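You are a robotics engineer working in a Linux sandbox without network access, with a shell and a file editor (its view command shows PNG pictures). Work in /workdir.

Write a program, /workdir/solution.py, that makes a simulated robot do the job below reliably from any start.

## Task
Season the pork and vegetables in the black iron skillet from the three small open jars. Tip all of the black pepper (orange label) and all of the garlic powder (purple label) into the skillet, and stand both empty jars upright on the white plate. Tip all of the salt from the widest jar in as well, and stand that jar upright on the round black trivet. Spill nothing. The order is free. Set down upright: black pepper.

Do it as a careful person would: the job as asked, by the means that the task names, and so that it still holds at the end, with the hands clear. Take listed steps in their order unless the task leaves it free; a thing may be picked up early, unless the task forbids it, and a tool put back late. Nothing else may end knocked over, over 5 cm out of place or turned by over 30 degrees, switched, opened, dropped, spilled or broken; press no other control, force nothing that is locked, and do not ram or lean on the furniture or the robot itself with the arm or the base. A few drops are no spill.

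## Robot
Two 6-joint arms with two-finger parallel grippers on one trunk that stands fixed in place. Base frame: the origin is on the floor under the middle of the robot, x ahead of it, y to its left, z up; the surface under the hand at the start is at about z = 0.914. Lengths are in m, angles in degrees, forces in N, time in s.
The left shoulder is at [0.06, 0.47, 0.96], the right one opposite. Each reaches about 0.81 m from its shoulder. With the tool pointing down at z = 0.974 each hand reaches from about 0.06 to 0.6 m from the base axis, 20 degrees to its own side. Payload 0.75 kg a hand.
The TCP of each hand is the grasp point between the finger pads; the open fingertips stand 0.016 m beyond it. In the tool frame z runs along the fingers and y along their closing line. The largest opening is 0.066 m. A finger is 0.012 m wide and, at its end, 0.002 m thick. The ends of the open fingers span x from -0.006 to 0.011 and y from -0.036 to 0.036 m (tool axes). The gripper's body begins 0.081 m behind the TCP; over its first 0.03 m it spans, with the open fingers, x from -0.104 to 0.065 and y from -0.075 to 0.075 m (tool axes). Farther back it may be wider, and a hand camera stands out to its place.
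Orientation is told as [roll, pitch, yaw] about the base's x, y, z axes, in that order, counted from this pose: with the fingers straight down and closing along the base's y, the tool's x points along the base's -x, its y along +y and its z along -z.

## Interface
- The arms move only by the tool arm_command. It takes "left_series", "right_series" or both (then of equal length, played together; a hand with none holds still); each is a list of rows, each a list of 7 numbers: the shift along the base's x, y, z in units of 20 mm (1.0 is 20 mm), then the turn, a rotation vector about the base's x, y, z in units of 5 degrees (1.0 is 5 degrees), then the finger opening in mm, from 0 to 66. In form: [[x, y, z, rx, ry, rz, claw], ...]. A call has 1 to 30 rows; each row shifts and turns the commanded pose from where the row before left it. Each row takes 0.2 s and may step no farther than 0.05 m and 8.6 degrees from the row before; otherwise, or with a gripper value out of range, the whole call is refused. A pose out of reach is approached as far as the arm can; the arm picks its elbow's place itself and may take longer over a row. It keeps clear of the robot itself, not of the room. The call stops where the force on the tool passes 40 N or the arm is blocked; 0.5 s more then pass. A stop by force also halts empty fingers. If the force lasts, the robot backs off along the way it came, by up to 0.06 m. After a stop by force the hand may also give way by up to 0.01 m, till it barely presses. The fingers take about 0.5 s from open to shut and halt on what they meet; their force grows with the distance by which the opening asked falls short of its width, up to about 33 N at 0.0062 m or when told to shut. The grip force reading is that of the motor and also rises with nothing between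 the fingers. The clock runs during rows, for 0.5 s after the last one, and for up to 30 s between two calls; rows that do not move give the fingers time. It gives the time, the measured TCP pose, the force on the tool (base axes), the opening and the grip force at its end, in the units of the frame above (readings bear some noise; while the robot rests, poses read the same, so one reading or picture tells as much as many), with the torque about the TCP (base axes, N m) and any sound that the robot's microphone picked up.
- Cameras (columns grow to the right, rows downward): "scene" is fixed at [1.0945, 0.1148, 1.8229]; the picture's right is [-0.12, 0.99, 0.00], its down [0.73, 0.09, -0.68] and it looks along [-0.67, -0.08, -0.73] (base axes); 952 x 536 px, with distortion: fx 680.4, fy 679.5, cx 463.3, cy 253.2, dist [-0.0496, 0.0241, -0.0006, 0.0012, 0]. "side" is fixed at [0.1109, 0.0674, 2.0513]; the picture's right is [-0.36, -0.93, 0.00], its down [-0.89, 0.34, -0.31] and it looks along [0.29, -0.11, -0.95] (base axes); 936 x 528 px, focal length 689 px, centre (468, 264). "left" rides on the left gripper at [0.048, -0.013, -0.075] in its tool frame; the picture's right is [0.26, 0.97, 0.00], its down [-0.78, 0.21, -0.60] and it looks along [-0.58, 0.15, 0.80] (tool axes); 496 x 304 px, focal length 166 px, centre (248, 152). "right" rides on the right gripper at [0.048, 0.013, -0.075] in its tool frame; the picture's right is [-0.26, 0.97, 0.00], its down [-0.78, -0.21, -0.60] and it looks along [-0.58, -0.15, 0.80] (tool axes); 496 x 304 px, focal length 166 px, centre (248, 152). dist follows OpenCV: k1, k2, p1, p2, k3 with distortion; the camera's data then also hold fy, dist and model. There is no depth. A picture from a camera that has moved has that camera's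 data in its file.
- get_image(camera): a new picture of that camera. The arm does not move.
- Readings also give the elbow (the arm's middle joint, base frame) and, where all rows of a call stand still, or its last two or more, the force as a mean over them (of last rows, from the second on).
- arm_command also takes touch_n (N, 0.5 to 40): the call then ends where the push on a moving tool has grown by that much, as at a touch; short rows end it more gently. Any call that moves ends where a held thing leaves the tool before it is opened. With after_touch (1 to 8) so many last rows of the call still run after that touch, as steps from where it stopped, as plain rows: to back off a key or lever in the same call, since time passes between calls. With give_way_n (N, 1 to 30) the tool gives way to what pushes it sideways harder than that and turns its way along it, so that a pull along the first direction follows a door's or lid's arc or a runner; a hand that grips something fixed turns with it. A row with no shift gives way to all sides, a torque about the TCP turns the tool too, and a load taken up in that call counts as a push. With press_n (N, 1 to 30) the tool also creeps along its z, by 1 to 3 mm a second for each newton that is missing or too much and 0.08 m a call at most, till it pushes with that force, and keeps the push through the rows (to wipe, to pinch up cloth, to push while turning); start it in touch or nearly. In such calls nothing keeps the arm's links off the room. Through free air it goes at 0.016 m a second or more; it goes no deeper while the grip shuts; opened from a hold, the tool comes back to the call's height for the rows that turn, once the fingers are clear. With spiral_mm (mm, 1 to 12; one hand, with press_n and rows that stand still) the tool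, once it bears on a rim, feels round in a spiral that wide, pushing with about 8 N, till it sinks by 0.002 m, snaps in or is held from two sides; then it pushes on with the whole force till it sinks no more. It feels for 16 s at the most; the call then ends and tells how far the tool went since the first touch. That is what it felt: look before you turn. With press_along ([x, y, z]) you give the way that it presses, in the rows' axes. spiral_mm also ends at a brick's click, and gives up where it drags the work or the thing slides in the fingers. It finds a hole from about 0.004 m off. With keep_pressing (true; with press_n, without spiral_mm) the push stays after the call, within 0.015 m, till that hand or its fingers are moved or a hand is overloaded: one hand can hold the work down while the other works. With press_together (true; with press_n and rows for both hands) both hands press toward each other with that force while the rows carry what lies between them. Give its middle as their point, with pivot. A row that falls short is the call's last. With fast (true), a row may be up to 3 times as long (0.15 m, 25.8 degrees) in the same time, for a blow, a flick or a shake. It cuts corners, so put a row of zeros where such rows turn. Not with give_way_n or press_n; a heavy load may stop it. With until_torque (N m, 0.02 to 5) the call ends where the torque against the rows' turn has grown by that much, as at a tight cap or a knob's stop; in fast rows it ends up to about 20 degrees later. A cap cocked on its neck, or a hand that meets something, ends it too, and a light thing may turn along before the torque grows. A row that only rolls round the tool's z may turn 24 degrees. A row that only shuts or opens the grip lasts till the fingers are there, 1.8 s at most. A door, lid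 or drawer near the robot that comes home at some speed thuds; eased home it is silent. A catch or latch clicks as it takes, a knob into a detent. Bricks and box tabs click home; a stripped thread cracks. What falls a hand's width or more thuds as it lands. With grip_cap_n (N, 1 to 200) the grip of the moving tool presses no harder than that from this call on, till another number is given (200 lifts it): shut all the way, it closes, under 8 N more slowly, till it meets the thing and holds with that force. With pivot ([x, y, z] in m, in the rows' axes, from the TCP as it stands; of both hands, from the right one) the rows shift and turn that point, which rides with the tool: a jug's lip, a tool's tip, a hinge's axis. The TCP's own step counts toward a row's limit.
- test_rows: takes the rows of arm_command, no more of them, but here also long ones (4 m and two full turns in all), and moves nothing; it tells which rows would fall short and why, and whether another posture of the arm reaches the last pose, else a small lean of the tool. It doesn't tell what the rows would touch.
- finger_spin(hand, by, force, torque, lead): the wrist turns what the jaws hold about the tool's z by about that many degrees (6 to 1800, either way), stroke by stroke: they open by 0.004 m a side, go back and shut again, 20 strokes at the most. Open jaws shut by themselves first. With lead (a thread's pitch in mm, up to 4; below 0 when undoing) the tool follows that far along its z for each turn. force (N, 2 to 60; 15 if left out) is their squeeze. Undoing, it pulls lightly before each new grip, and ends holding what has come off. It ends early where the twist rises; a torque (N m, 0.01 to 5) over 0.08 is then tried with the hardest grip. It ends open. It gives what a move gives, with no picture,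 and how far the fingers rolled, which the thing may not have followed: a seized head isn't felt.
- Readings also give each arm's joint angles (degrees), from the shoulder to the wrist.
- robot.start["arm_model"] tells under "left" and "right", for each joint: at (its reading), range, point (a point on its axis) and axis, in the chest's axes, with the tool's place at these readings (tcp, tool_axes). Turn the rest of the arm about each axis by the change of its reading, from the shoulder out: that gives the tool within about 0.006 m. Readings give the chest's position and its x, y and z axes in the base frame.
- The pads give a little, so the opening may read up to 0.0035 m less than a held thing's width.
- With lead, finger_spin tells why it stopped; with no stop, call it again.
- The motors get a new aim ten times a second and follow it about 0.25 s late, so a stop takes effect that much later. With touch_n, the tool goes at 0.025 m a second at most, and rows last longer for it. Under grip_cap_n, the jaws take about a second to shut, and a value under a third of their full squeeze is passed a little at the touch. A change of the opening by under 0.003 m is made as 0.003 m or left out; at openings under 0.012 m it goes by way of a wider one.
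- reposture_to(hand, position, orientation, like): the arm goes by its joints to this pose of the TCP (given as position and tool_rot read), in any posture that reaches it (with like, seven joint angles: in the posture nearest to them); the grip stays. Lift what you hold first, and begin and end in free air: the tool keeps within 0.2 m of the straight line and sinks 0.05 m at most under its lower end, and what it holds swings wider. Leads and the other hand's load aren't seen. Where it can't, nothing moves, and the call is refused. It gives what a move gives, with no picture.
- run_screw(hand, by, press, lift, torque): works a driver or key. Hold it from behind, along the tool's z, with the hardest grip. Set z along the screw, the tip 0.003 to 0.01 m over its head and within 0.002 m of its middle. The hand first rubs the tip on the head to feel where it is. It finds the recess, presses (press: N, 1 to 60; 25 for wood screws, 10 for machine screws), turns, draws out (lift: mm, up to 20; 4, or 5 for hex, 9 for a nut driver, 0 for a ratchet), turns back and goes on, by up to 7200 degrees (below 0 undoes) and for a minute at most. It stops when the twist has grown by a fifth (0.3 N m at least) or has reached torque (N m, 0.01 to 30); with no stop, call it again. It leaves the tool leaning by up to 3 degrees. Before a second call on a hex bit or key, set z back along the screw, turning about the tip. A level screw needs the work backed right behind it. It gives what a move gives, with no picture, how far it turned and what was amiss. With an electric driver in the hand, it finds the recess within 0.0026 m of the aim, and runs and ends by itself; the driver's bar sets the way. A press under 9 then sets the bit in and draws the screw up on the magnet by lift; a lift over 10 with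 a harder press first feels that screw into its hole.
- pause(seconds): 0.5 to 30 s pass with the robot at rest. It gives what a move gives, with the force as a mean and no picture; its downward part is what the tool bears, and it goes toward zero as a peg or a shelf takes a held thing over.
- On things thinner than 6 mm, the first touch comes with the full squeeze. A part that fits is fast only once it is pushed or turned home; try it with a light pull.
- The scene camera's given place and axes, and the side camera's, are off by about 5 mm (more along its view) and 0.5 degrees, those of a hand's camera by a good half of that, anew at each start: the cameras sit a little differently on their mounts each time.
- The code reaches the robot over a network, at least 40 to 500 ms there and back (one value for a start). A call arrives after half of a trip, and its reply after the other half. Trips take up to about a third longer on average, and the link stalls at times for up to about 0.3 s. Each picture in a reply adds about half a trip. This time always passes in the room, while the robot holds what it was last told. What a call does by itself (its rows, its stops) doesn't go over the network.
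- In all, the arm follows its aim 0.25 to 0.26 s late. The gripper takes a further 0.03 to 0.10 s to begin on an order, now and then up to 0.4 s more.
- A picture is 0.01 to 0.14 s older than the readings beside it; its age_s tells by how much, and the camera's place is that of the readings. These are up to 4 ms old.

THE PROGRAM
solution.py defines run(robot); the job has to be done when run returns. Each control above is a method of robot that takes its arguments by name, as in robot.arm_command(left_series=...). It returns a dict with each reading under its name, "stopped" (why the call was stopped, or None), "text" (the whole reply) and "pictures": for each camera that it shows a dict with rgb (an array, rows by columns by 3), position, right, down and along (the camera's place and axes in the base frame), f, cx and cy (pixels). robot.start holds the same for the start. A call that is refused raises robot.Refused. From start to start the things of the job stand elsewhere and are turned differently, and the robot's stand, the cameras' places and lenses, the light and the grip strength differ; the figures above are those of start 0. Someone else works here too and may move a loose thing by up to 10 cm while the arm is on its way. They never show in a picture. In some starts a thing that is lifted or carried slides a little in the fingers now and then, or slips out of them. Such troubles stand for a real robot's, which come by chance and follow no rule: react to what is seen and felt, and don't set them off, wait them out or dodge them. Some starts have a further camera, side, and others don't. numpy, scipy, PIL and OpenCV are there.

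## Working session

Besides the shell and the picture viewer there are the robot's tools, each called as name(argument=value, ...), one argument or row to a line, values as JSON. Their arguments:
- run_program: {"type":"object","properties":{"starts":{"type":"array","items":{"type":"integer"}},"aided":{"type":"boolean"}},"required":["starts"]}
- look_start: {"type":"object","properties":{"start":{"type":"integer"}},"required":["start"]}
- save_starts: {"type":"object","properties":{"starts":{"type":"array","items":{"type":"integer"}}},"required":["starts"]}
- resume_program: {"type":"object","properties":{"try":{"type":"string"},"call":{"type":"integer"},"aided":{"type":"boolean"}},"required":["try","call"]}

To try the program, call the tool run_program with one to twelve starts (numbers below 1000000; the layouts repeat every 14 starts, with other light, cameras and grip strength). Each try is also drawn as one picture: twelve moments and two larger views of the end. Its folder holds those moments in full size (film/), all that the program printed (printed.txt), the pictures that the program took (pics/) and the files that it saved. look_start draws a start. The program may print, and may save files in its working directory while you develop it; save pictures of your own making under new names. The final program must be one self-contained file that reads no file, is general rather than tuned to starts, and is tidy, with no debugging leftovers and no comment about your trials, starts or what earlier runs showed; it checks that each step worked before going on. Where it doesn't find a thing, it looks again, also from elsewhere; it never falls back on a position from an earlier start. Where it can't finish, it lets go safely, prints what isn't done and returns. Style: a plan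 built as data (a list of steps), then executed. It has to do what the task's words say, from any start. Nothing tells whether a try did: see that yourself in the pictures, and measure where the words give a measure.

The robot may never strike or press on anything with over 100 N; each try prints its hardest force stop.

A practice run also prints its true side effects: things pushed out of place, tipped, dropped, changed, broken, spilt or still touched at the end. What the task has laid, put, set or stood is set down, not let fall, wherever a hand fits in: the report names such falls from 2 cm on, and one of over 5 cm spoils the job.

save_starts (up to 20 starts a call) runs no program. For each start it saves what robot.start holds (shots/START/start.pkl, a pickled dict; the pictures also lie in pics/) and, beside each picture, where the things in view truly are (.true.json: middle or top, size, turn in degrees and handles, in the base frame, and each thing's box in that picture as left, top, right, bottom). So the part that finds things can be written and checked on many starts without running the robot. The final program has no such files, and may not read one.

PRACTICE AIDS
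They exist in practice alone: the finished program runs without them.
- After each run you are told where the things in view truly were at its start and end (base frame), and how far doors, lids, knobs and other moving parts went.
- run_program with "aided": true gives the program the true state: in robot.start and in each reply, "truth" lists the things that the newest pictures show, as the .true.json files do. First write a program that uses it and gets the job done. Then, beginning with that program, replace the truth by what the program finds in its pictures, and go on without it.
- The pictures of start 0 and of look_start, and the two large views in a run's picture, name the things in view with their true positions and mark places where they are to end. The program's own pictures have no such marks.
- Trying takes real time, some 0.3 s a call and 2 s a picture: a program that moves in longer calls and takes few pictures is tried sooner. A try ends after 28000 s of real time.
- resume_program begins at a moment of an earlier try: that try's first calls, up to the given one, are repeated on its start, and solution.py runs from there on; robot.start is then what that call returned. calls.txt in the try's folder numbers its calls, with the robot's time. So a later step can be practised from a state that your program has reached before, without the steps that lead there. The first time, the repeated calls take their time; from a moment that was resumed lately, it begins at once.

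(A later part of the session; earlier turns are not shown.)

```bash
cd /workdir && cat src/d_plan.py src/e_job.py
```

```text
# ---------------------------------------------------------------- planning of moves

# The planner weighs risks: touching one thing counts as 1, and staying ROOM clear of it as 0.
ROOM = 0.03
GRIP_PITCHES = ((0.0, 50), (0.06, 44))          # price, pitch
FALLEN_PITCHES = ((0.0, 46), (0.2, 50))
VEERS = (0, -11, 11, -22, 22)   # off a lying jar's axis; the shutting fingers turn it into line
GRIP_DEPTHS = ((0.0, 0.03), (0.25, 0.02))       # price, depth of the grip under the jar's ring
SLEWS = (13, 19, 26, 34, 44)    # the hand stays this far off the arm's plane, so the wrist stays bent
CARRY_Z = 1.07
PLATE_SPOT = 0.036              # each of the two jars stands this far from the plate's middle
THROW = 0.036                   # how far the grains fly on beyond the jar's mouth
TIPPING = ((0, 0), (40, 13), (75, 29), (110, 42), (140, 53), (172, 64))     # roll, fall in pitch


def nearness(gap):
    return max(1 - gap / ROOM, 0.0) ** 2


def crowding(balls, places):
    """The risk that the balls touch the things at their places."""
    total = 0.0
    for kind, foot in places.items():
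        out = np.hypot(balls[:, 0] - foot[0], balls[:, 1] - foot[1]) - kind.radius
        if kind is SKILLET:
            out = np.maximum(out, -0.025 - out)
        up = balls[:, 2] - foot[2] - kind.height
        gap = np.where((out > 0) & (up > 0), np.hypot(out, up), np.maximum(out, up))
        total += nearness((gap - balls[:, 3]).min())
    return total


def risk(arm, route, places, opening, carrying=False):
    """The risk of touching things along the joint route, or of straining the joints."""
    balls = np.vstack([arm.balls(joints, opening) for joints in route])
    total = (crowding(balls, places) + nearness((balls[:, 2] - balls[:, 3]).min() - COUNTER_Z)
             + strain(route) / 25)
    if carrying:
        lines = [arm.jar_line(*arm.place(joints)[:2]) for joints in route]
        total += crowding(np.array([[*(foot + axis * height), arm.jar.radius] for foot, axis in lines
                                    for height in (0.015, 0.04, 0.06)]), places)
    return total


def others(places, kind):
    return {other: foot for other, foot in places.items() if other is not kind}


def backed_off(pose, distance):
    return moved(pose, -distance * axes_of(pose)[:, 2])


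def grips(arm, jar, foot, stance):
    """Prices and poses of the hand at a jar in that place, counted from the jar's foot."""
    if stance is not UPRIGHT:       # the usual grip, turned over with the jar
        axis = stance[:, 2]
        for (price, pitch), (extra, depth), veer in product(FALLEN_PITCHES, GRIP_DEPTHS, VEERS):
            azimuth = np.degrees(np.arctan2(-axis[1], -axis[0])) + veer
            pose = pose_at(axis * (jar.rim_height - depth) + UP * 0.002, azimuth, pitch, 0)
            yield price + extra + 0.0008 * veer ** 2, pose
    elif arm.jar is jar:
        for slew in SLEWS:
            azimuth = arm.bearing(foot) + arm.sense * slew
            pose = pose_at(np.zeros(3), azimuth, arm.upright_pitch(), arm.sense * 180)
            yield 0.003 * abs(slew - 19), moved(pose, -axes_of(pose) @ arm.jar_foot)
    else:
        choices = product(GRIP_PITCHES, GRIP_DEPTHS, SLEWS, (1, -1))
        for (price, pitch), (extra, depth), slew, sense in choices:
            azimuth = arm.bearing(foot) + sense * slew
            pose = pose_at(UP * (jar.rim_height - depth), azimuth, pitch, sense * 180)
            yield price + extra + 0.003 * abs(slew - 19), backed_off(pose, -0.003)


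def best_grip(arm, jar, foot, places, stance=UPRIGHT):
    """The risk and the pose, counted from the jar's foot, of the best way in and out around it."""
    least, best = np.inf, None
    for price, grip in sorted(grips(arm, jar, foot, stance), key=lambda choice: choice[0]):
        if price < least:
            pose = moved(grip, foot)
            total = price + risk(arm, arm.route(backed_off(pose, 0.07), pose), others(places, jar), OPEN)
            if total < least:
                least, best = total, grip
    return least, best


def best_spot(arm, jar, dish, places, follower=None):
    """The risk and the offset from the dish's foot of the best place for a jar on it.

    A jar that is to follow has to stay easy to reach, and needs the opposite place.
    """
    def value(offset):
        spot = places[dish] + offset
        total = best_grip(arm, jar, spot, places)[0]
        total += sum(3 * nearness(apart(spot, foot) - jar.radius - kind.radius)
                     for kind, foot in others(places, jar).items() if kind in JARS)
        if follower is not None:
            later = {**places, jar: spot}
            total += best_grip(arm, follower, places[follower], later)[0]
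            total += best_grip(arm, follower, places[dish] + offset * [-1, -1, 1], later)[0]
        return total

    offsets = (spokes(12) * PLATE_SPOT if dish is PLATE else np.zeros((1, 3))) + UP * dish.floor
    return min(((value(offset), offset) for offset in offsets), key=lambda choice: choice[0])


def lookout_pose(arm, bearing, distance):
    """A pose high over the counter; the bearing counts outward from straight ahead."""
    outward = np.sign(arm.shoulder[1])
    sense, pitch = (outward, 50) if arm.jar is None else (arm.sense, arm.upright_pitch())
    point = at_height(arm.shoulder + distance * heading(outward * bearing), 1.17)
    return pose_at(point, outward * bearing + sense * 25, pitch, sense * 180)


def within_reach(arm, pose):
    """The pose, drawn toward the shoulder as far as the elbow needs."""
    for _ in range(30):
        if arm.route(pose)[0][2] >= JOINT_LOW[2]:
            break
        pose = moved(pose, -0.005 * heading(arm.bearing(pose)))
    return pose


def landing(arm, pose):
    """Where the grains come down that leave the held jar in this pose."""
    foot, axis = arm.jar_line(pose[:3], axes_of(pose))
    mouth, lean = foot + axis * arm.jar.rim_height, axis * [1, 1, 0]
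    return at_height(mouth + THROW * lean / max(np.linalg.norm(lean), 0.6), COUNTER_Z)


def best_tipping(arm, places):
    """Poses that roll the held jar from upright to mouth down over the skillet."""
    bearing, upright = arm.bearing(places[SKILLET]), arm.upright_pitch()

    def poses(slew, short, extra):
        target = places[SKILLET] - short * heading(bearing)
        level = [pose_at(UP * (CARRY_Z + extra), bearing + arm.sense * slew, upright - fall,
                         arm.sense * (180 - roll)) for roll, fall in TIPPING]
        return [within_reach(arm, moved(pose, target - landing(arm, pose))) for pose in level]

    def value(choice):
        slew, _, extra = choice
        tipping = poses(*choice)
        return (risk(arm, arm.route(*tipping)[::2], places, arm.width(), carrying=True) + 6 * extra
                + 0.003 * slew + 100 * apart(landing(arm, tipping[-2]), places[SKILLET]) ** 2)

    return poses(*min(product((15, 22, 30), (0.0, 0.02, 0.04), (0.0, 0.02, 0.04)), key=value))


def best_swing(arm, goal, places):
    """A joint route to the goal, arched upward as far as the things beneath require."""
    start = arm.joints()
    share = np.linspace(0, 1, int(np.degrees(np.abs(goal - start).max()) / 3) + 4)
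    share = (share - 0.08 * np.sin(2 * np.pi * share))[:, None]
    arch = np.minimum(np.minimum(share, 1 - share) * 5, 1) * np.eye(6)[1]
    routes = [start + share * (goal - start) + arch * np.radians(lift) for lift in (0, 4, 8, 14)]
    risks = [risk(arm, route[1:-1], places, arm.width(), arm.jar is not None) + 0.02 * index
             for index, route in enumerate(routes)]
    return routes[int(np.argmin(risks))][1:]


# ---------------------------------------------------------------- the job

RANGE = 0.76        # a jar is sought this far from its arm's shoulder, a dish from the robot's middle
LOOKOUTS = ((-35, 0.36), (0, 0.36), (0, 0.52), (-35, 0.52))     # left arm's bearing, distance
APPROACH = ((0.085, 0.007), (0.062, 0.0025), (0.0, 0.003))      # distance from the grip, tolerance
TRIES = 9           # setbacks allowed for each jar
RETRIES = {"take": ["retrieve", "take"],    # what a failed step is replaced by; others just repeat
           "tip": ["retrieve", "take", "tip"],
           "stand": ["retrieve", "take", "stand"],
           "check": ["retrieve", "take", "stand", "withdraw", "check"],
           "retrieve": []}


class Job:
    """The steps of the job, and the map of the counter that they share."""

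    def __init__(self, robot):
        self.robot = robot
        self.arms = [Arm(robot, "left"), Arm(robot, "right")]
        self.cameras = {name: np.zeros(3) for name in robot.start["pictures"]
                        if name not in ("left", "right")}   # the fixed ones, with their errors
        self.first_views = []   # what they showed before anything was touched
        self.places = {}        # the foot of each thing that is not in a hand
        self.hands = {}         # the arm that serves each jar
        self.origins = {}       # where each jar was taken from
        self.mishaps = {}       # where the hand was at each jar's last setback
        self.stood = {}         # where each finished jar stands, counted from its dish
        self.emptied, self.setbacks = set(), Counter()

    # ------------------------------------------------------------ the map

    def fixed_views(self):
        views = []
        for name, error in self.cameras.items():
            view = View(self.robot.get_image(camera=name)["pictures"][name])
            view.position -= error
            view.hide(solid for arm in self.arms for solid in arm.solids())
            views.append(view)
        return views

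    def align_cameras(self):
        """Makes each fixed camera agree with the map, which then holds when one is blocked."""
        self.first_views = self.fixed_views()
        for name, view in zip(self.cameras, self.first_views):
            seen = {kind: locate([view], kind, foot[2], {}, foot, 0.03)
                    for kind, foot in self.places.items()}
            errors = [foot - self.places[kind] for kind, foot in seen.items() if foot is not None]
            if errors:
                self.cameras[name] += np.median(errors, axis=0)

    def enter(self, kind, foot):
        """Puts a thing on the map. A jar may stand on a dish, and then moves with it."""
        floors = [dish.floor for dish in (PLATE, TRIVET) if kind in JARS and dish in self.places
                  and apart(foot, self.places[dish]) < dish.radius]
        self.places[kind] = at_height(foot, COUNTER_Z + max(floors, default=0.0))
        for jar, offset in self.stood.items():
            if DESTINATION[jar] is kind:
                self.places[jar] = self.places[kind] + offset

    def update_map(self):
        """Follows the things that the fixed cameras clearly show in a new place, and names them."""
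        views, shifted = self.fixed_views(), []
        for kind, old in list(self.places.items()):
            if kind not in self.stood:
                foot = locate(views, kind, old[2], self.places, old, strictness=1.55)
                if foot is not None and apart(foot, old) > 0.02:
                    self.enter(kind, foot)
                    shifted.append(kind)
        return shifted

    def need(self, *kinds):
        """Makes sure that the things are on the map, if need be by looking from elsewhere."""
        def missing():
            return [kind for kind in kinds if kind not in self.places]

        def search(views):
            for kind in missing():
                origin = self.hands[kind].shoulder if kind in JARS else np.zeros(3)
                foot = locate(views, kind, COUNTER_Z, self.places, origin, RANGE)
                if foot is not None:
                    self.enter(kind, foot)

        self.update_map()
        if missing():
            for arm in self.arms:
                self.park(arm)
            search(self.fixed_views())
        for arm in self.arms:
            if missing():
                for lookout in takewhile(lambda _: missing(), LOOKOUTS):
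                    self.swing(arm, lookout_pose(arm, *lookout))
                    search([arm.look(past_jar=True)])
                self.park(arm)
        if missing():
            raise Setback("not found: " + ", ".join(kind.name for kind in missing()))

    def need_unmoved(self, point):
        """Makes sure by the fixed cameras that nothing near the point has been moved."""
        for kind in self.update_map():
            if apart(self.places[kind], point) < 0.3:
                raise Setback(f"the {kind.name} is not where it was")

    # ------------------------------------------------------------ close looks

    def sight(self, arm, kind, foot, stance=UPRIGHT, reach=0.016):
        """The foot of the thing as the hand camera sees it, close to the given one."""
        to_rim = stance[:, 2] * kind.rim_height
        rim, score = fit_rim(arm.look(past_jar=True), kind, foot + to_rim, (reach, reach, 0.016), stance)
        if score > (0.28 if stance is UPRIGHT else 0.2) and rim[2] - to_rim[2] > COUNTER_Z - 0.025:
            return rim - to_rim
        if kind in JARS:
            raise Setback(f"the hand camera does not see the {kind.name} in its place")
        return foot     # the fingers may hide all of a dish's rim

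    def hover(self, arm, pose, kind):
        """Swings to a pose that overlooks the thing, and gives its foot as seen from there."""
        self.swing(arm, within_reach(arm, pose))
        mapped = self.places[kind]
        self.need_unmoved(mapped)
        view = arm.look(past_jar=True)
        foot = locate([view], kind, mapped[2], self.places, mapped, enough=0.8 if kind in JARS else 0.3)
        if foot is None:
            del self.places[kind]
            self.need(kind)
            foot = self.places[kind]
            if apart(foot, mapped) < 0.05:
                self.swing(arm, within_reach(arm, pose))
                return foot
        if apart(foot, mapped) >= 0.05:
            self.enter(kind, foot)
            raise Setback(f"the {kind.name} is not where it was")
        rim, score = fit_rim(view, kind, foot + UP * kind.rim_height, (0.01, 0.01, 0.016))
        return rim - UP * kind.rim_height if score > 0.3 else foot

    def face(self, arm, jar):
        """Takes the hand to where its best grip on the jar begins; gives the grip and the foot."""
        grip = best_grip(arm, jar, self.places[jar], self.places)[1]
        return grip, self.hover(arm, moved(backed_off(grip, 0.07), self.places[jar] + UP * 0.07), jar)

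    def watch_grip(self, arm):
        """Learns from the hand camera how the jar sits in the fingers."""
        jar = arm.jar
        foot, axis = arm.jar_line()
        across = arm.axes()[:, 1]
        ring_axes = np.column_stack([np.cross(across, axis), across, axis])
        rim, score = fit_rim(arm.look(), jar, foot + axis * (jar.rim_height - 0.008),
                             (0.015, 0.006, 0.02), ring_axes)
        if score > 0.33 and not arm.holds_neck():
            arm.jar_foot = arm.axes().T @ (rim - axis * jar.rim_height - arm.position()) * [1, 0, 1]

    def need_firm_grip(self, arm):
        """A jar that has slid down to its neck is put back and gripped anew."""
        jar = arm.jar
        depth = jar.rim_height + arm.jar_foot @ arm.jar_axis
        if depth < 0.01 and self.setbacks[jar] < TRIES / 2:
            raise Setback(f"the {jar.name} has slid in the fingers", remedy=("put_back",))

    # ------------------------------------------------------------ moves

    def swing(self, arm, pose):
        """Goes by the joints to a pose high above the things."""
        arm.follow(best_swing(arm, arm.route(pose)[0], self.places), 0.15 if arm.jar else 0.22)
        arm.aim = pose

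    def rise(self, arm):
        """Takes the hand up clear of the things; open fingers first draw back."""
        pose = arm.aim = arm.pose()
        if pose[2] < CARRY_Z - 0.02:
            back = backed_off(pose, 0.05 if arm.jar is None and pose[2] < 1.0 else 0.0)
            arm.move(back, within_reach(arm, moved(back, UP * (CARRY_Z - back[2]))), speed=0.08)

    def park(self, arm):
        """Takes the arm out of the way: home, or with a jar to where that stays upright."""
        if not arm.parked():
            self.rise(arm)
            if arm.jar is None:
                arm.follow(best_swing(arm, arm.home, self.places), 0.22)
            else:
                self.swing(arm, lookout_pose(arm, 0, 0.36))

    def close_on(self, arm, jar, grip, foot, stance=UPRIGHT):
        """Steers the open fingers around the jar by the hand camera, and shuts them."""
        for distance, within in APPROACH:
            for _ in range(3):
                aimed_at = foot
                pose = moved(backed_off(grip, distance), foot)
                arm.move(pose, speed=0.05 + distance / 2, within=within)
                foot = self.sight(arm, jar, foot, stance, 0.016 + distance / 10)
                if apart(foot, aimed_at) < 0.003 + distance / 20:
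                    break
        arm.set_claw(2 * jar.radius + 0.006, 2 * jar.radius, 0.0)
        if not -0.008 < arm.width() - 2 * jar.radius < 0.004:
            raise Setback(f"the fingers missed the {jar.name}")
        arm.jar, arm.sense = jar, np.sign(grip[3] - arm.bearing(foot)) or 1
        axis = arm.axes().T @ stance[:, 2] * [1, 0, 1]      # the pads bring the jar into their plane
        arm.jar_axis = axis / np.linalg.norm(axis)
        arm.jar_foot = arm.axes().T @ (foot - arm.position()) * [1, 0, 1]
        arm.jar_width = arm.width()
        self.origins[jar] = at_height(foot, COUNTER_Z)
        self.places.pop(jar, None)

    def set_down(self, arm, pose):
        """Lowers the jar toward the pose till it bears on something, lets go and draws back."""
        def bears():
            stalled = len(heights) > 2 and heights[-3] - heights[-1] < 0.0015
            return stalled and heights[-1] > arm.aim[2] + 0.004 and arm.upward_force() > 5

        arm.move(moved(pose, UP * 0.022), speed=0.05)
        heights = [arm.position()[2]]
        while not bears():
            if arm.aim[2] < pose[2] - 0.04:
                raise Setback(f"the {arm.jar.name} met nothing to stand on")
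            goal = np.clip(arm.aim[2] - 0.0025, heights[-1] - 0.0075, heights[-1] - 0.001)
            arm.move(moved(arm.aim, UP * (goal - arm.aim[2])), speed=0.02)
            heights.append(arm.position()[2])
        jar, foot = arm.jar, arm.jar_line()[0]
        arm.jar = None
        arm.set_claw(2 * jar.radius, 2 * jar.radius + 0.006, OPEN)
        arm.aim = arm.pose()
        arm.move(backed_off(arm.aim, 0.07), speed=0.06)
        return foot

    # ------------------------------------------------------------ steps

    def take(self, jar):
        """Grips the jar, guided by the hand camera, and lifts it."""
        arm = self.hands[jar]
        if arm.jar is jar:
            return
        self.need(jar)
        self.close_on(arm, jar, *self.face(arm, jar))
        self.rise(arm)
        self.watch_grip(arm)
        self.need_firm_grip(arm)

    def retrieve(self, jar):
        """Looks whether the jar has fallen over; if so, grips it as it lies and rights it in the air.

        The pale salt jar cannot be made out on its side, so it is only ever sought upright.
        """
        arm = self.hands[jar]
        if not arm.parked():
            self.mishaps[jar] = arm.position()
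        if arm.jar is jar or jar not in self.mishaps:
            return
        self.park(arm)
        fallen = jar is not SALT and locate_fallen(self.fixed_views(), self.first_views, jar,
                                                   self.places, self.mishaps[jar])
        if not fallen:
            return
        foot, stance = fallen
        hazard, grip = best_grip(arm, jar, foot, self.places, stance)
        if hazard > 2.5:
            raise Setback(f"the {jar.name} lies where the hand cannot get at it")
        self.swing(arm, within_reach(arm, moved(backed_off(grip, 0.085), foot + UP * 0.08)))
        self.close_on(arm, jar, grip, foot, stance)
        above, (azimuth, pitch, _) = at_height(arm.position(), CARRY_Z), grip[3:]
        righting = (pose_at(above, azimuth, pitch + 20, 0),
                    pose_at(above, arm.bearing(above) + arm.sense * 25, 90 - pitch, arm.sense * 180))
        arm.move(*(within_reach(arm, pose) for pose in righting), speed=0.08)
        self.watch_grip(arm)

    def tip(self, jar):
        """Rolls the jar mouth down over the skillet, lets it run out and rights it again."""
        arm = self.hands[jar]
        self.need(SKILLET)
        foot = self.hover(arm, best_tipping(arm, self.places)[0], SKILLET)
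        self.need_firm_grip(arm)
        middle = at_height((foot + self.places[SKILLET]) / 2, COUNTER_Z)
        poses = best_tipping(arm, {**self.places, SKILLET: middle})
        if apart(landing(arm, poses[-2]), middle) > SKILLET.radius - 0.045:
            raise Setback("the skillet is out of reach")
        arm.move(*poses[:3], speed=0.08, within=0.008)
        arm.move(*poses[3:], speed=0.04)
        arm.call("pause", seconds=2.0)
        arm.move(*poses[-2::-1], speed=0.08)

    def stand(self, jar):
        """Sets the jar down on its dish once it is seen to be empty, and sees that it stands."""
        arm, dish = self.hands[jar], DESTINATION[jar]
        self.need(dish)
        follower = next((other for other in others(self.places, jar)
                         if DESTINATION.get(other) is dish and other not in self.stood), None)
        offset = best_spot(arm, jar, dish, self.places, follower)[1]
        spot = self.places[dish] + offset
        grip = best_grip(arm, jar, spot, self.places)[1]
        middle = self.hover(arm, moved(grip, spot + UP * 0.1 - 0.13 * heading(grip[3])), dish)
        pose = moved(grip, at_height(middle, COUNTER_Z) + offset)
        above = within_reach(arm, moved(pose, UP * 0.1))
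        arm.move(above, moved(pose, UP * 0.05), speed=0.08, within=0.009)
        self.need_unmoved(spot)
        self.watch_grip(arm)
        grip = best_grip(arm, jar, spot, self.places)[1]
        middle = at_height(self.sight(arm, dish, middle), COUNTER_Z)
        if speckle(arm.look(), jar, *arm.jar_line()) < 0.2:
            self.emptied.add(jar)
        elif self.setbacks[jar] < TRIES / 2:
            raise Setback(f"the {jar.name} is not empty", remedy=("tip",))
        self.places[jar] = spot
        foot = self.sight(arm, jar, self.set_down(arm, moved(grip, middle + offset)))
        if apart(foot, middle) > dish.radius - jar.radius - 0.01:
            raise Setback(f"the {jar.name} does not stand well on the {dish.name}")
        self.stood[jar] = at_height(foot - middle, dish.floor)
        self.rise(arm)

    def put_back(self, jar):
        """Stands the jar on a free place at or close to where it came from."""
        arm = self.hands[jar]
        if arm.jar is not jar:
            return
        self.update_map()
        spots = [self.origins[jar] + spoke * distance
                 for distance in (0, 0.04, 0.08) for spoke in spokes(8)]
        spot = min(spots, key=lambda foot: crowding(np.array([[*foot, 0.005]]), self.places))
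        pose = moved(best_grip(arm, jar, spot, self.places)[1], spot)
        self.swing(arm, within_reach(arm, moved(pose, UP * 0.1)))
        arm.move(moved(pose, UP * 0.04), speed=0.08)
        self.set_down(arm, pose)
        self.enter(jar, spot)
        self.rise(arm)

    def withdraw(self, jar):
        """Takes the jar's arm back to where it started."""
        self.park(self.hands[jar])

    def check(self, jar):
        """With the hands clear, sees that the jar still stands on its dish; in doubt, from close by."""
        self.update_map()
        arm, foot, offset = self.hands[jar], self.places[jar], self.stood.pop(jar)
        if locate(self.fixed_views(), jar, foot[2], {}, foot, 0.03) is None:
            self.sight(arm, jar, self.face(arm, jar)[1])
        self.stood[jar] = offset
        self.park(arm)

    # ------------------------------------------------------------ plan

    def plan(self):
        """The list of steps. The plate's two jars come in the order that leaves the hand most room."""
        places = self.places
        self.need(PLATE, SKILLET, TRIVET)       # the plainest things first
        for jar, dish in DESTINATION.items():
            self.hands[jar] = min(self.arms, key=lambda arm: apart(arm.shoulder, places[dish]))
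        self.need(GARLIC, PEPPER, SALT)
        self.align_cameras()

        def hazard(pair):
            first, second = pair
            return (best_grip(self.hands[first], first, places[first], places)[0]
                    + best_spot(self.hands[first], first, PLATE, places, second)[0])

        order = [*min((PEPPER, GARLIC), (GARLIC, PEPPER), key=hazard), SALT]
        steps = []
        for jar, following in zip(order, order[1:] + [None]):
            steps += [("take", jar), ("tip", jar), ("stand", jar)]
            if self.hands.get(following) is not self.hands[jar]:
                steps.append(("withdraw", jar))
        return steps + [("check", jar) for jar in order]

    def recover(self, arm):
        """Takes the hand clear after a setback. It opens only if it carries nothing."""
        try:
            if arm.jar is None and arm.claw < OPEN:
                arm.set_claw(OPEN)
            self.rise(arm)
        except Setback as setback:
            print(f"while taking the hand clear: {setback}")

    def execute(self, plan):
        """Runs the steps. A failed one is tried again, after its remedy and with the jar in hand."""
        steps = deque(plan)
        while steps:
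            action, jar = steps.popleft()
            try:
                getattr(self, action)(jar)
            except Setback as setback:
                print(f"{action}, {jar.name}: {setback}")
                self.recover(self.hands[jar])
                self.setbacks[jar] += 1
                if self.setbacks[jar] < TRIES:
                    again = [*setback.remedy, *RETRIES.get(action, [action])]
                else:
                    steps = deque(step for step in steps if step[1] is not jar)
                    again = ["put_back", "withdraw"] if self.setbacks[jar] < 2 * TRIES else []
                steps.extendleft((step, jar) for step in reversed(again))

    def report(self):
        undone = [f"the {jar.name} is not emptied" for jar in JARS if jar not in self.emptied]
        undone += [f"the {jar.name} does not stand on the {DESTINATION[jar].name}"
                   for jar in JARS if jar not in self.stood]
        if undone:
            print("Not done: " + "; ".join(undone))
        else:
            print("All three jars are emptied and stand in place.")


def run(robot):
    job = Job(robot)
    try:
        job.execute(job.plan())
    except Setback as setback:
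        print(setback)
    job.report()
```

```bash
cd /workdir && cat src/b_vision.py
```

```text
# ---------------------------------------------------------------- vision

def ramp(value, low, high):
    return np.clip((value - low) / (high - low), 0.0, 1.0)


def ridge(inside, on, outside):
    """Near one where a line is brighter than both of its sides."""
    rise = 0.75 * np.minimum(on - inside, on - outside) + 0.125 * (2 * on - inside - outside)
    return np.clip(np.tanh(rise), -0.3, 1.0)


class View:
    """A picture with its camera. Colours are logarithms, relative to the counter's."""

    def __init__(self, picture):
        self.position = np.array(picture["position"], float)
        self.axes = np.array([picture["right"], picture["down"], picture["along"]], float)
        self.focal = np.array([picture["f"], picture.get("fy", picture["f"])], float)
        self.middle = np.array([picture["cx"], picture["cy"]], float) - 0.5
        self.dist = picture.get("dist")
        self.rgb = np.asarray(picture["rgb"], np.float32)
        self.free = np.ones(self.rgb.shape[:2], np.float32)
        self.logs = np.log((self.rgb + 15) / (self.counter_colour() + 15)).astype(np.float32)
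        self.light = self.logs.mean(axis=2)
        red, green, blue = np.moveaxis(cv2.GaussianBlur(self.logs, (0, 0), 0.7), 2, 0)
        self.warm = red - blue
        self.purple = np.minimum(red, blue) - green

    def counter_colour(self):
        points = Grid((0.35, -0.45), (0.8, 0.45), 0.008).points(COUNTER_Z)
        seen = self.sample(self.free, points) > 0.99
        colours = self.sample(self.rgb, points)[seen]
        if len(colours) < 100:
            colours = self.rgb.reshape(-1, 3)
        light = colours.sum(axis=1)
        return np.median(colours[light >= 0.6 * np.percentile(light, 80)], axis=0)

    def project(self, points):
        local = (np.asarray(points, float) - self.position) @ self.axes.T
        depth = np.maximum(local[..., 2], 1e-3)
        x, y = np.clip(local[..., 0] / depth, -9, 9), np.clip(local[..., 1] / depth, -9, 9)
        if self.dist is not None:
            k1, k2, p1, p2, k3 = self.dist
            r2 = x * x + y * y
            gain = 1 + r2 * (k1 + r2 * (k2 + r2 * k3))
            x, y = (x * gain + 2 * p1 * x * y + p2 * (r2 + 2 * x * x),
                    y * gain + p1 * (r2 + 2 * y * y) + 2 * p2 * x * y)
        return np.stack([x, y], axis=-1) * self.focal + self.middle

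    def rays(self, pixels):
        flat = (pixels - self.middle) / self.focal
        if self.dist is not None:
            r2 = (flat ** 2).sum(axis=-1, keepdims=True)
            flat = flat / (1 + r2 * (self.dist[0] + r2 * self.dist[1]))
        return flat @ self.axes[:2] + self.axes[2]

    def sample(self, image, points):
        """The image's values at a table of points in the room; zero outside the picture."""
        pixels = np.clip(self.project(points), -9, 9999).astype(np.float32)
        return cv2.remap(image, pixels[..., 0], pixels[..., 1], cv2.INTER_LINEAR)

    def hide(self, solids):
        """Marks the convex solids, each given by its corners, as blocking the view."""
        for corners in solids:
            corners = corners[(corners - self.position) @ self.axes[2] > 0.01]
            if len(corners) > 2:
                hull = cv2.convexHull(self.project(corners).astype(np.int32))
                cv2.fillConvexPoly(self.free, hull, 0.0)

    def rim_image(self, kind):
        """An image in which the thing's rim is bright; one is a clear contrast."""
        if kind is PEPPER:
            return -self.logs.max(axis=2) / 0.3
        if kind is GARLIC:
            return (self.purple - self.warm) / 0.1
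        if kind in (SALT, PLATE):
            return (self.light - 0.6 * self.warm) / 0.12
        return (-self.light - 2 * self.warm) / 0.4

    def tint_image(self, kind):
        """How well each pixel's colour fits the thing, from 0 to 1."""
        if kind is PEPPER:
            return ramp(self.warm, 0.15, 0.4)
        if kind is GARLIC:
            return ramp(self.purple, 0.03, 0.12) * ramp(-self.warm, 0.05, 0.2)
        if kind is SALT:
            return (ramp(-self.warm, 0.03, 0.12) * ramp(self.light, -1.2, -0.8)
                    * ramp(-self.purple, -0.1, -0.04))
        if kind is PLATE:
            return ramp(self.light - 1.5 * np.maximum(self.warm, -0.15), -0.1, 0.1)
        return ramp(-self.light - 2 * self.warm, 0.25, 0.55) * ramp(self.warm, -0.55, -0.4)


class Grid:
    """Evenly spaced places in a rectangle of the counter."""

    def __init__(self, low, high, step):
        self.step = step
        self.x, self.y = np.meshgrid(np.arange(low[0], high[0], step),
                                     np.arange(low[1], high[1], step), indexing="ij")

    @classmethod
    def around(cls, point, reach, step):
        middle = np.clip(point[:2], *WORK_AREA)
        return cls(np.clip(middle - reach, *WORK_AREA), np.clip(middle + reach, *WORK_AREA), step)

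    def points(self, z):
        return np.stack([self.x, self.y, np.full_like(self.x, z)], axis=-1)

    def shifted(self, layer, offset):
        """At each place, the layer's value at that offset from it."""
        move = np.float32([[1, 0, -offset[1] / self.step], [0, 1, -offset[0] / self.step]])
        return cv2.warpAffine(layer, move, layer.shape[::-1])

    def mean_within(self, layer, radius, inner=-1.0):
        span = np.arange(-int(radius / self.step), int(radius / self.step) + 1) * self.step
        distance = np.hypot(span[:, None], span[None, :])
        kernel = ((distance <= radius) & (distance > inner)).astype(np.float32)
        return cv2.filter2D(layer, -1, kernel / kernel.sum(), borderType=cv2.BORDER_CONSTANT)

    def distance_to(self, point):
        return np.hypot(self.x - point[0], self.y - point[1])

    def widened(self, score, slack):
        """At each place, the best score within the slack of it."""
        size = 2 * int(slack / self.step) + 1
        return cv2.dilate(score, cv2.getStructuringElement(cv2.MORPH_ELLIPSE, (size, size)))

    def best(self, score):
        index = np.unravel_index(np.argmax(score), score.shape)
        return np.array([self.x[index], self.y[index]]), float(score[index])


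def detail(logs, blur):
    """Brightness and two hues of a picture of colour logarithms, less their local mean."""
    red, green, blue = np.moveaxis(logs, 2, 0)
    channels = np.stack([(red + green + blue) / 3, 1.5 * (red - blue),
                         3.0 * ((red + blue) / 2 - green)], axis=2).astype(np.float32)
    return cv2.GaussianBlur(channels, (0, 0), 0.7) - cv2.GaussianBlur(channels, (0, 0), blur)


def draw_jar(view, jar, foot, stance, on_dish, corner, size):
    """How the jar would look in a window of the picture, for several turns of its label.

    A jar on the counter is drawn with grains, one on its dish is drawn empty.
    """
    columns, rows = np.meshgrid(np.arange(2 * size[0]), np.arange(2 * size[1]))
    rays = view.rays(np.stack([columns, rows], axis=-1) / 2 - 0.25 + corner) @ stance
    eye = (view.position - foot) @ stance
    climb = np.copysign(np.maximum(np.abs(rays[..., 2]), 1e-3), rays[..., 2])
    drift = rays[..., :2] / climb[..., None]                    # sideways per unit of height
    base = eye[:2] - drift * eye[2]
    slope = np.maximum((drift ** 2).sum(axis=-1), 1e-9)
    nearest = -(base * drift).sum(axis=-1) / slope              # height of the closest approach

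    def offset(height):
        return base + drift * height[..., None]

    def distance(low, high, sag=0.0):
        """How close each ray comes to that stretch of the axis, or of a line beneath a lying one."""
        height = np.clip(nearest + sag * drift[..., 0] / slope, low, high)
        return np.linalg.norm(offset(height) - (sag, 0), axis=-1)

    low, high = jar.rim_height - 0.0012, jar.rim_height + 0.0012
    widest = np.maximum(distance(low, low), distance(high, high))
    ring = (distance(low, high) < jar.rim_radius + 0.0014) & (widest > jar.rim_radius - 0.0014)
    grains = (distance(0.004, 0.018) < jar.radius - 0.0035) & (not on_dish)
    dish = (distance(0, 0) < DESTINATION[jar].radius) & on_dish
    chord = np.sqrt(np.maximum(jar.radius ** 2 - distance(-9, 9) ** 2, 0) / slope)
    ring_colour, outside, inside, hem, grain_colour = np.float32(jar.colours) / 100
    if stance is not UPRIGHT:       # the light from above then falls on the label, not on the ring
        ring_colour, outside, hem = 0.7 * ring_colour, 1.25 * outside, 1.25 * hem
        grains = distance(0.004, 0.06, sag=0.007) < jar.radius - 0.005
    drawings = []
    for facing in spokes(8):
        picture = np.ones(chord.shape + (3,), np.float32)
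        picture[dish] = np.float32(DESTINATION[jar].colours) / 100
        for height, colour, in_front in ((nearest + np.sign(climb) * chord, inside, False),
                                         (nearest - np.sign(climb) * chord, outside, True)):
            label = ((chord > 0) & (height > LABEL_HEIGHTS[0]) & (height < LABEL_HEIGHTS[2])
                     & (offset(height) @ facing[:2] > jar.radius * np.cos(np.radians(LABEL_ARC / 2))))
            if not in_front:
                picture[grains] = grain_colour
            picture[label] = colour
            picture[label & (height < LABEL_HEIGHTS[1])] = np.minimum(hem, colour)
        picture[ring] = ring_colour
        drawings.append(np.log(cv2.resize(picture, tuple(size), interpolation=cv2.INTER_AREA)))
    return drawings


def drawing_match(view, jar, grid, ground_z, stance=UPRIGHT):
    """At each place, how well a drawing of the jar with its middle there matches the picture."""
    score = np.zeros(grid.x.shape, np.float32)
    middle_z = ground_z + (jar.height / 2 if stance is UPRIGHT else jar.radius)
    points = grid.points(middle_z)
    tile = max(int(0.17 * (view.position[2] - middle_z) / grid.step), 2)
    blur = 0.012 * view.focal[0] / np.linalg.norm(view.position - points.mean(axis=(0, 1)))
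    picture = detail(view.logs, blur) * view.free[..., None]
    outline = np.concatenate([spokes(12) * (jar.radius + 0.003) + UP * z
                              for z in (0.0, jar.rim_height)]) @ stance.T
    for i in range(0, score.shape[0], tile):
        for j in range(0, score.shape[1], tile):
            part = points[i:i + tile, j:j + tile]
            if view.sample(view.free, part).max() < 1:
                continue
            middle = part.mean(axis=(0, 1))
            foot = middle - stance[:, 2] * jar.height / 2
            pixels = view.project(foot + outline)
            corner = np.floor(pixels.min(axis=0))
            size = (pixels.max(axis=0) - corner + 2).astype(int)
            corners = view.project(part) - view.project(middle) + corner
            first = np.floor(corners.min(axis=(0, 1))).astype(int)
            extent = np.ceil(corners.max(axis=(0, 1))).astype(int) - first + size + 1
            if extent.max() > 300:
                continue
            window = cv2.warpAffine(picture, np.float32([[1, 0, -first[0]], [0, 1, -first[1]]]),
                                    tuple(extent))
            mask = np.zeros(size[::-1], np.float32)
            cv2.fillConvexPoly(mask, cv2.convexHull(np.int32(np.round(pixels - corner))), 1.0)
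            energy = cv2.matchTemplate((window ** 2).sum(axis=2), mask, cv2.TM_CCORR)
            match = 0.0
            for drawing in draw_jar(view, jar, foot, stance, ground_z > COUNTER_Z, corner, size):
                pad = int(2 * blur) + 1
                drawing = np.pad(drawing, ((pad, pad), (pad, pad), (0, 0)))
                pattern = detail(drawing, blur)[pad:-pad, pad:-pad] * mask[..., None]
                own = (pattern ** 2).sum()
                match = np.maximum(match, cv2.matchTemplate(window, pattern, cv2.TM_CCORR)
                                   / np.sqrt(own * (np.maximum(energy, 0) + 0.1 * own)))
            at = (corners - first).astype(np.float32)
            score[i:i + tile, j:j + tile] = cv2.remap(match, at[..., 0], at[..., 1], cv2.INTER_LINEAR)
    return score


def jar_score(view, jar, grid, foot_z):
    """At each place, the evidence for that jar standing there: drawing, ring and colour."""
    layer = view.sample(view.rim_image(jar), grid.points(foot_z + jar.rim_height))
    ring = np.mean([ridge(*(grid.shifted(layer, spoke * (jar.rim_radius + step))
                            for step in (-0.0045, 0.0, 0.0045))) for spoke in spokes(24)], axis=0)
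    cues = [ramp(cv2.dilate(ring, np.ones((3, 3))), 0.0, 0.5)]
    if foot_z <= COUNTER_Z:                 # on a dish, the dish's colour shines through the glass
        tint = view.sample(view.tint_image(jar), grid.points(foot_z + jar.height / 2))
        excess = grid.mean_within(tint, jar.radius) - grid.mean_within(tint, 0.06, inner=0.045)
        cues.append(ramp(excess, 0.0, 0.1))
    weight = 0.75 if jar is SALT else 0.15  # the pale salt jar needs every cue
    support = np.prod([1 - weight * (1 - cue) for cue in cues], axis=0)
    return support * drawing_match(view, jar, grid, foot_z)


def dish_score(view, dish, grid, foot_z):
    """At each place, the evidence for that dish lying there: its outline and its colour."""
    points = grid.points(foot_z + dish.rim_height)
    layer, free = view.sample(view.rim_image(dish), points), view.sample(view.free, points)
    edge, count, directions = 0.0, 0.0, spokes(48)
    for spoke in directions:
        inner, outer = spoke * (dish.rim_radius - 0.005), spoke * (dish.rim_radius + 0.005)
        seen = (grid.shifted(free, inner) > 0.99) & (grid.shifted(free, outer) > 0.99)
        edge = edge + np.tanh(grid.shifted(layer, inner) - grid.shifted(layer, outer)) * seen
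        count = count + seen
    edge = edge / np.maximum(count, 0.4 * len(directions))
    share = (grid.mean_within(view.sample(view.tint_image(dish), points) * free, dish.radius)
             / np.maximum(grid.mean_within(free, dish.radius), 0.2))
    return (np.maximum(edge, 0.0) * ramp(share, 0.3, 0.7)).astype(np.float32)


def least_evidence(kind):
    return 0.2 if kind is SALT else 0.3 if kind in JARS else 0.4


def room_for(kind, grid, taken):
    """The places at which the other things leave room for this one. Jars may stand on dishes."""
    allowed = grid.x > WORK_AREA[0][0] + kind.radius
    for other, foot in taken.items():
        pair = {kind, other}
        if other is not kind and not (pair & set(JARS) and pair & {PLATE, TRIVET}):
            allowed &= grid.distance_to(foot) > 0.75 * (kind.radius + other.radius)
    return allowed


def share_in_view(view, kind, grid, foot_z):
    """At each place, how much of the thing the view would show."""
    heights = (0.02, kind.rim_height) if kind in JARS else (kind.rim_height,)
    free = np.mean([view.sample(view.free, grid.points(foot_z + height)) for height in heights], axis=0)
    return grid.mean_within(free, kind.radius)


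def locate(views, kind, foot_z, taken, near, reach=0.14, strictness=1.0, enough=0.8):
    """The foot of the thing by the views' joint evidence, or None if they don't show it.

    It is sought within reach of a place, but not where the taken places leave no room
    for it. A view counts in full where it shows enough of the thing.
    """
    step, margin = (0.002, 0.03) if kind in JARS else (0.004, kind.radius + 0.01)
    grid = Grid.around(near, reach + margin, step)
    allowed = room_for(kind, grid, taken)
    scores = [(jar_score if kind in JARS else dish_score)(view, kind, grid, foot_z) * allowed
              for view in views]
    sights = [ramp(share_in_view(view, kind, grid, foot_z), enough / 4, enough) for view in views]
    joint = (sum(sight * grid.widened(score, 0.012) for sight, score in zip(sights, scores))
             / np.maximum(sum(sights), 1))
    rough, evidence = grid.best(joint * (grid.distance_to(near) < reach))
    if evidence <= strictness * least_evidence(kind):
        return None
    close = grid.distance_to(rough) < 0.028
    peaks = [grid.best(sight * score * close) for sight, score in zip(sights, scores)]
    weights = [max(peak - least_evidence(kind) / 2, 1e-3) ** 2 for _, peak in peaks]
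    return at_height(np.average([spot for spot, _ in peaks], axis=0, weights=weights), foot_z)


def locate_fallen(views, earlier_views, jar, taken, near):
    """The foot and the stance of the jar if it is seen lying, not standing, near that place.

    It can only lie where the pictures differ from the earlier ones.
    """
    grid = Grid.around(near, 0.15, 0.002)
    points = grid.points(COUNTER_Z + jar.radius)
    changes = [view.sample(np.abs(view.logs - earlier.logs).max(axis=2), points)
               for view, earlier in zip(views, earlier_views)]
    novelty = ramp(grid.mean_within(np.max(changes, axis=0), jar.radius), 0.1, 0.25)
    room = room_for(jar, grid, taken)

    def fit(stance, weight, ground_z=COUNTER_Z):
        score = np.mean([grid.widened(drawing_match(view, jar, grid, ground_z, stance), 0.006)
                         for view in views], axis=0)
        return (*grid.best(cv2.GaussianBlur(score, (0, 0), 1.5) * weight), stance)

    fits = [fit(lying(azimuth), room * novelty) for azimuth in range(0, 360, 10)]
    middle, evidence, stance = max(fits, key=lambda found: found[1])
    standing = max(fit(UPRIGHT, room, COUNTER_Z + floor)[1] for floor in (0.0, DESTINATION[jar].floor))
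    if evidence < max(0.3, 0.82 * standing):
        return None
    return at_height(middle, COUNTER_Z + jar.radius) - stance[:, 2] * jar.height / 2, stance


def fit_rim(view, kind, centre, reach, axes=UPRIGHT):
    """Finds the middle of the thing's rim in space, its distance told by its size.

    The rim lies in the plane of the first two axes; the reach tells how far the search
    goes from the given centre along each of the three. Gives the middle and a score.
    """
    image, circle = view.rim_image(kind), spokes(48) @ axes.T
    steps = (-0.003, -0.0008, 0.0008, 0.003) if kind in JARS else (-0.003, -0.001, 0.001, 0.003)
    for counts in (np.divide(reach, (0.0012, 0.0012, 0.004)).astype(int), (4, 4, 3), (4, 4, 3)):
        spans = [np.linspace(-far, far, 2 * count + 1) for far, count in zip(reach, counts)]
        shifts = np.stack(np.meshgrid(*spans), axis=-1).reshape(-1, 3)
        sight = centre - view.position
        centres = (centre + shifts[:, :2] @ axes[:, :2].T
                   + shifts[:, 2:] * sight / (sight @ axes[:, 2]))
        rings = [centres[:, None] + circle * (kind.rim_radius + step) for step in steps]
        seen = view.sample(view.free, rings[-1]) > 0.99
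        inside, inner, outer, outside = (view.sample(image, ring) / 2 for ring in rings)
        if kind in JARS:
            contrast = (ridge(inside, inner, outside) + ridge(inside, outer, outside)) / 2
        else:
            contrast = np.tanh((inside + inner - outer - outside) / 2)
        score = (contrast * seen).sum(axis=1) / np.maximum(seen.sum(axis=1), 0.35 * len(circle))
        centre = centres[np.argmax(score)]
        reach = 1.3 * np.divide(reach, counts)
    return centre, float(score.max())


def speckle(view, jar, foot, axis):
    """How grainy the jar's floor looks through its mouth: up to 0.5, and near 0 if it is bare."""
    slopes = cv2.cornerEigenValsAndVecs(view.light, 9, 3)[..., :2]
    grainy = slopes.min(axis=2) / (slopes.sum(axis=2) + 0.002)
    floor = foot + 0.01 * axis + spokes(16) * np.linspace(0.1, 0.5, 5)[:, None, None] * jar.radius
    return float(np.median(view.sample(grainy, floor)))
```

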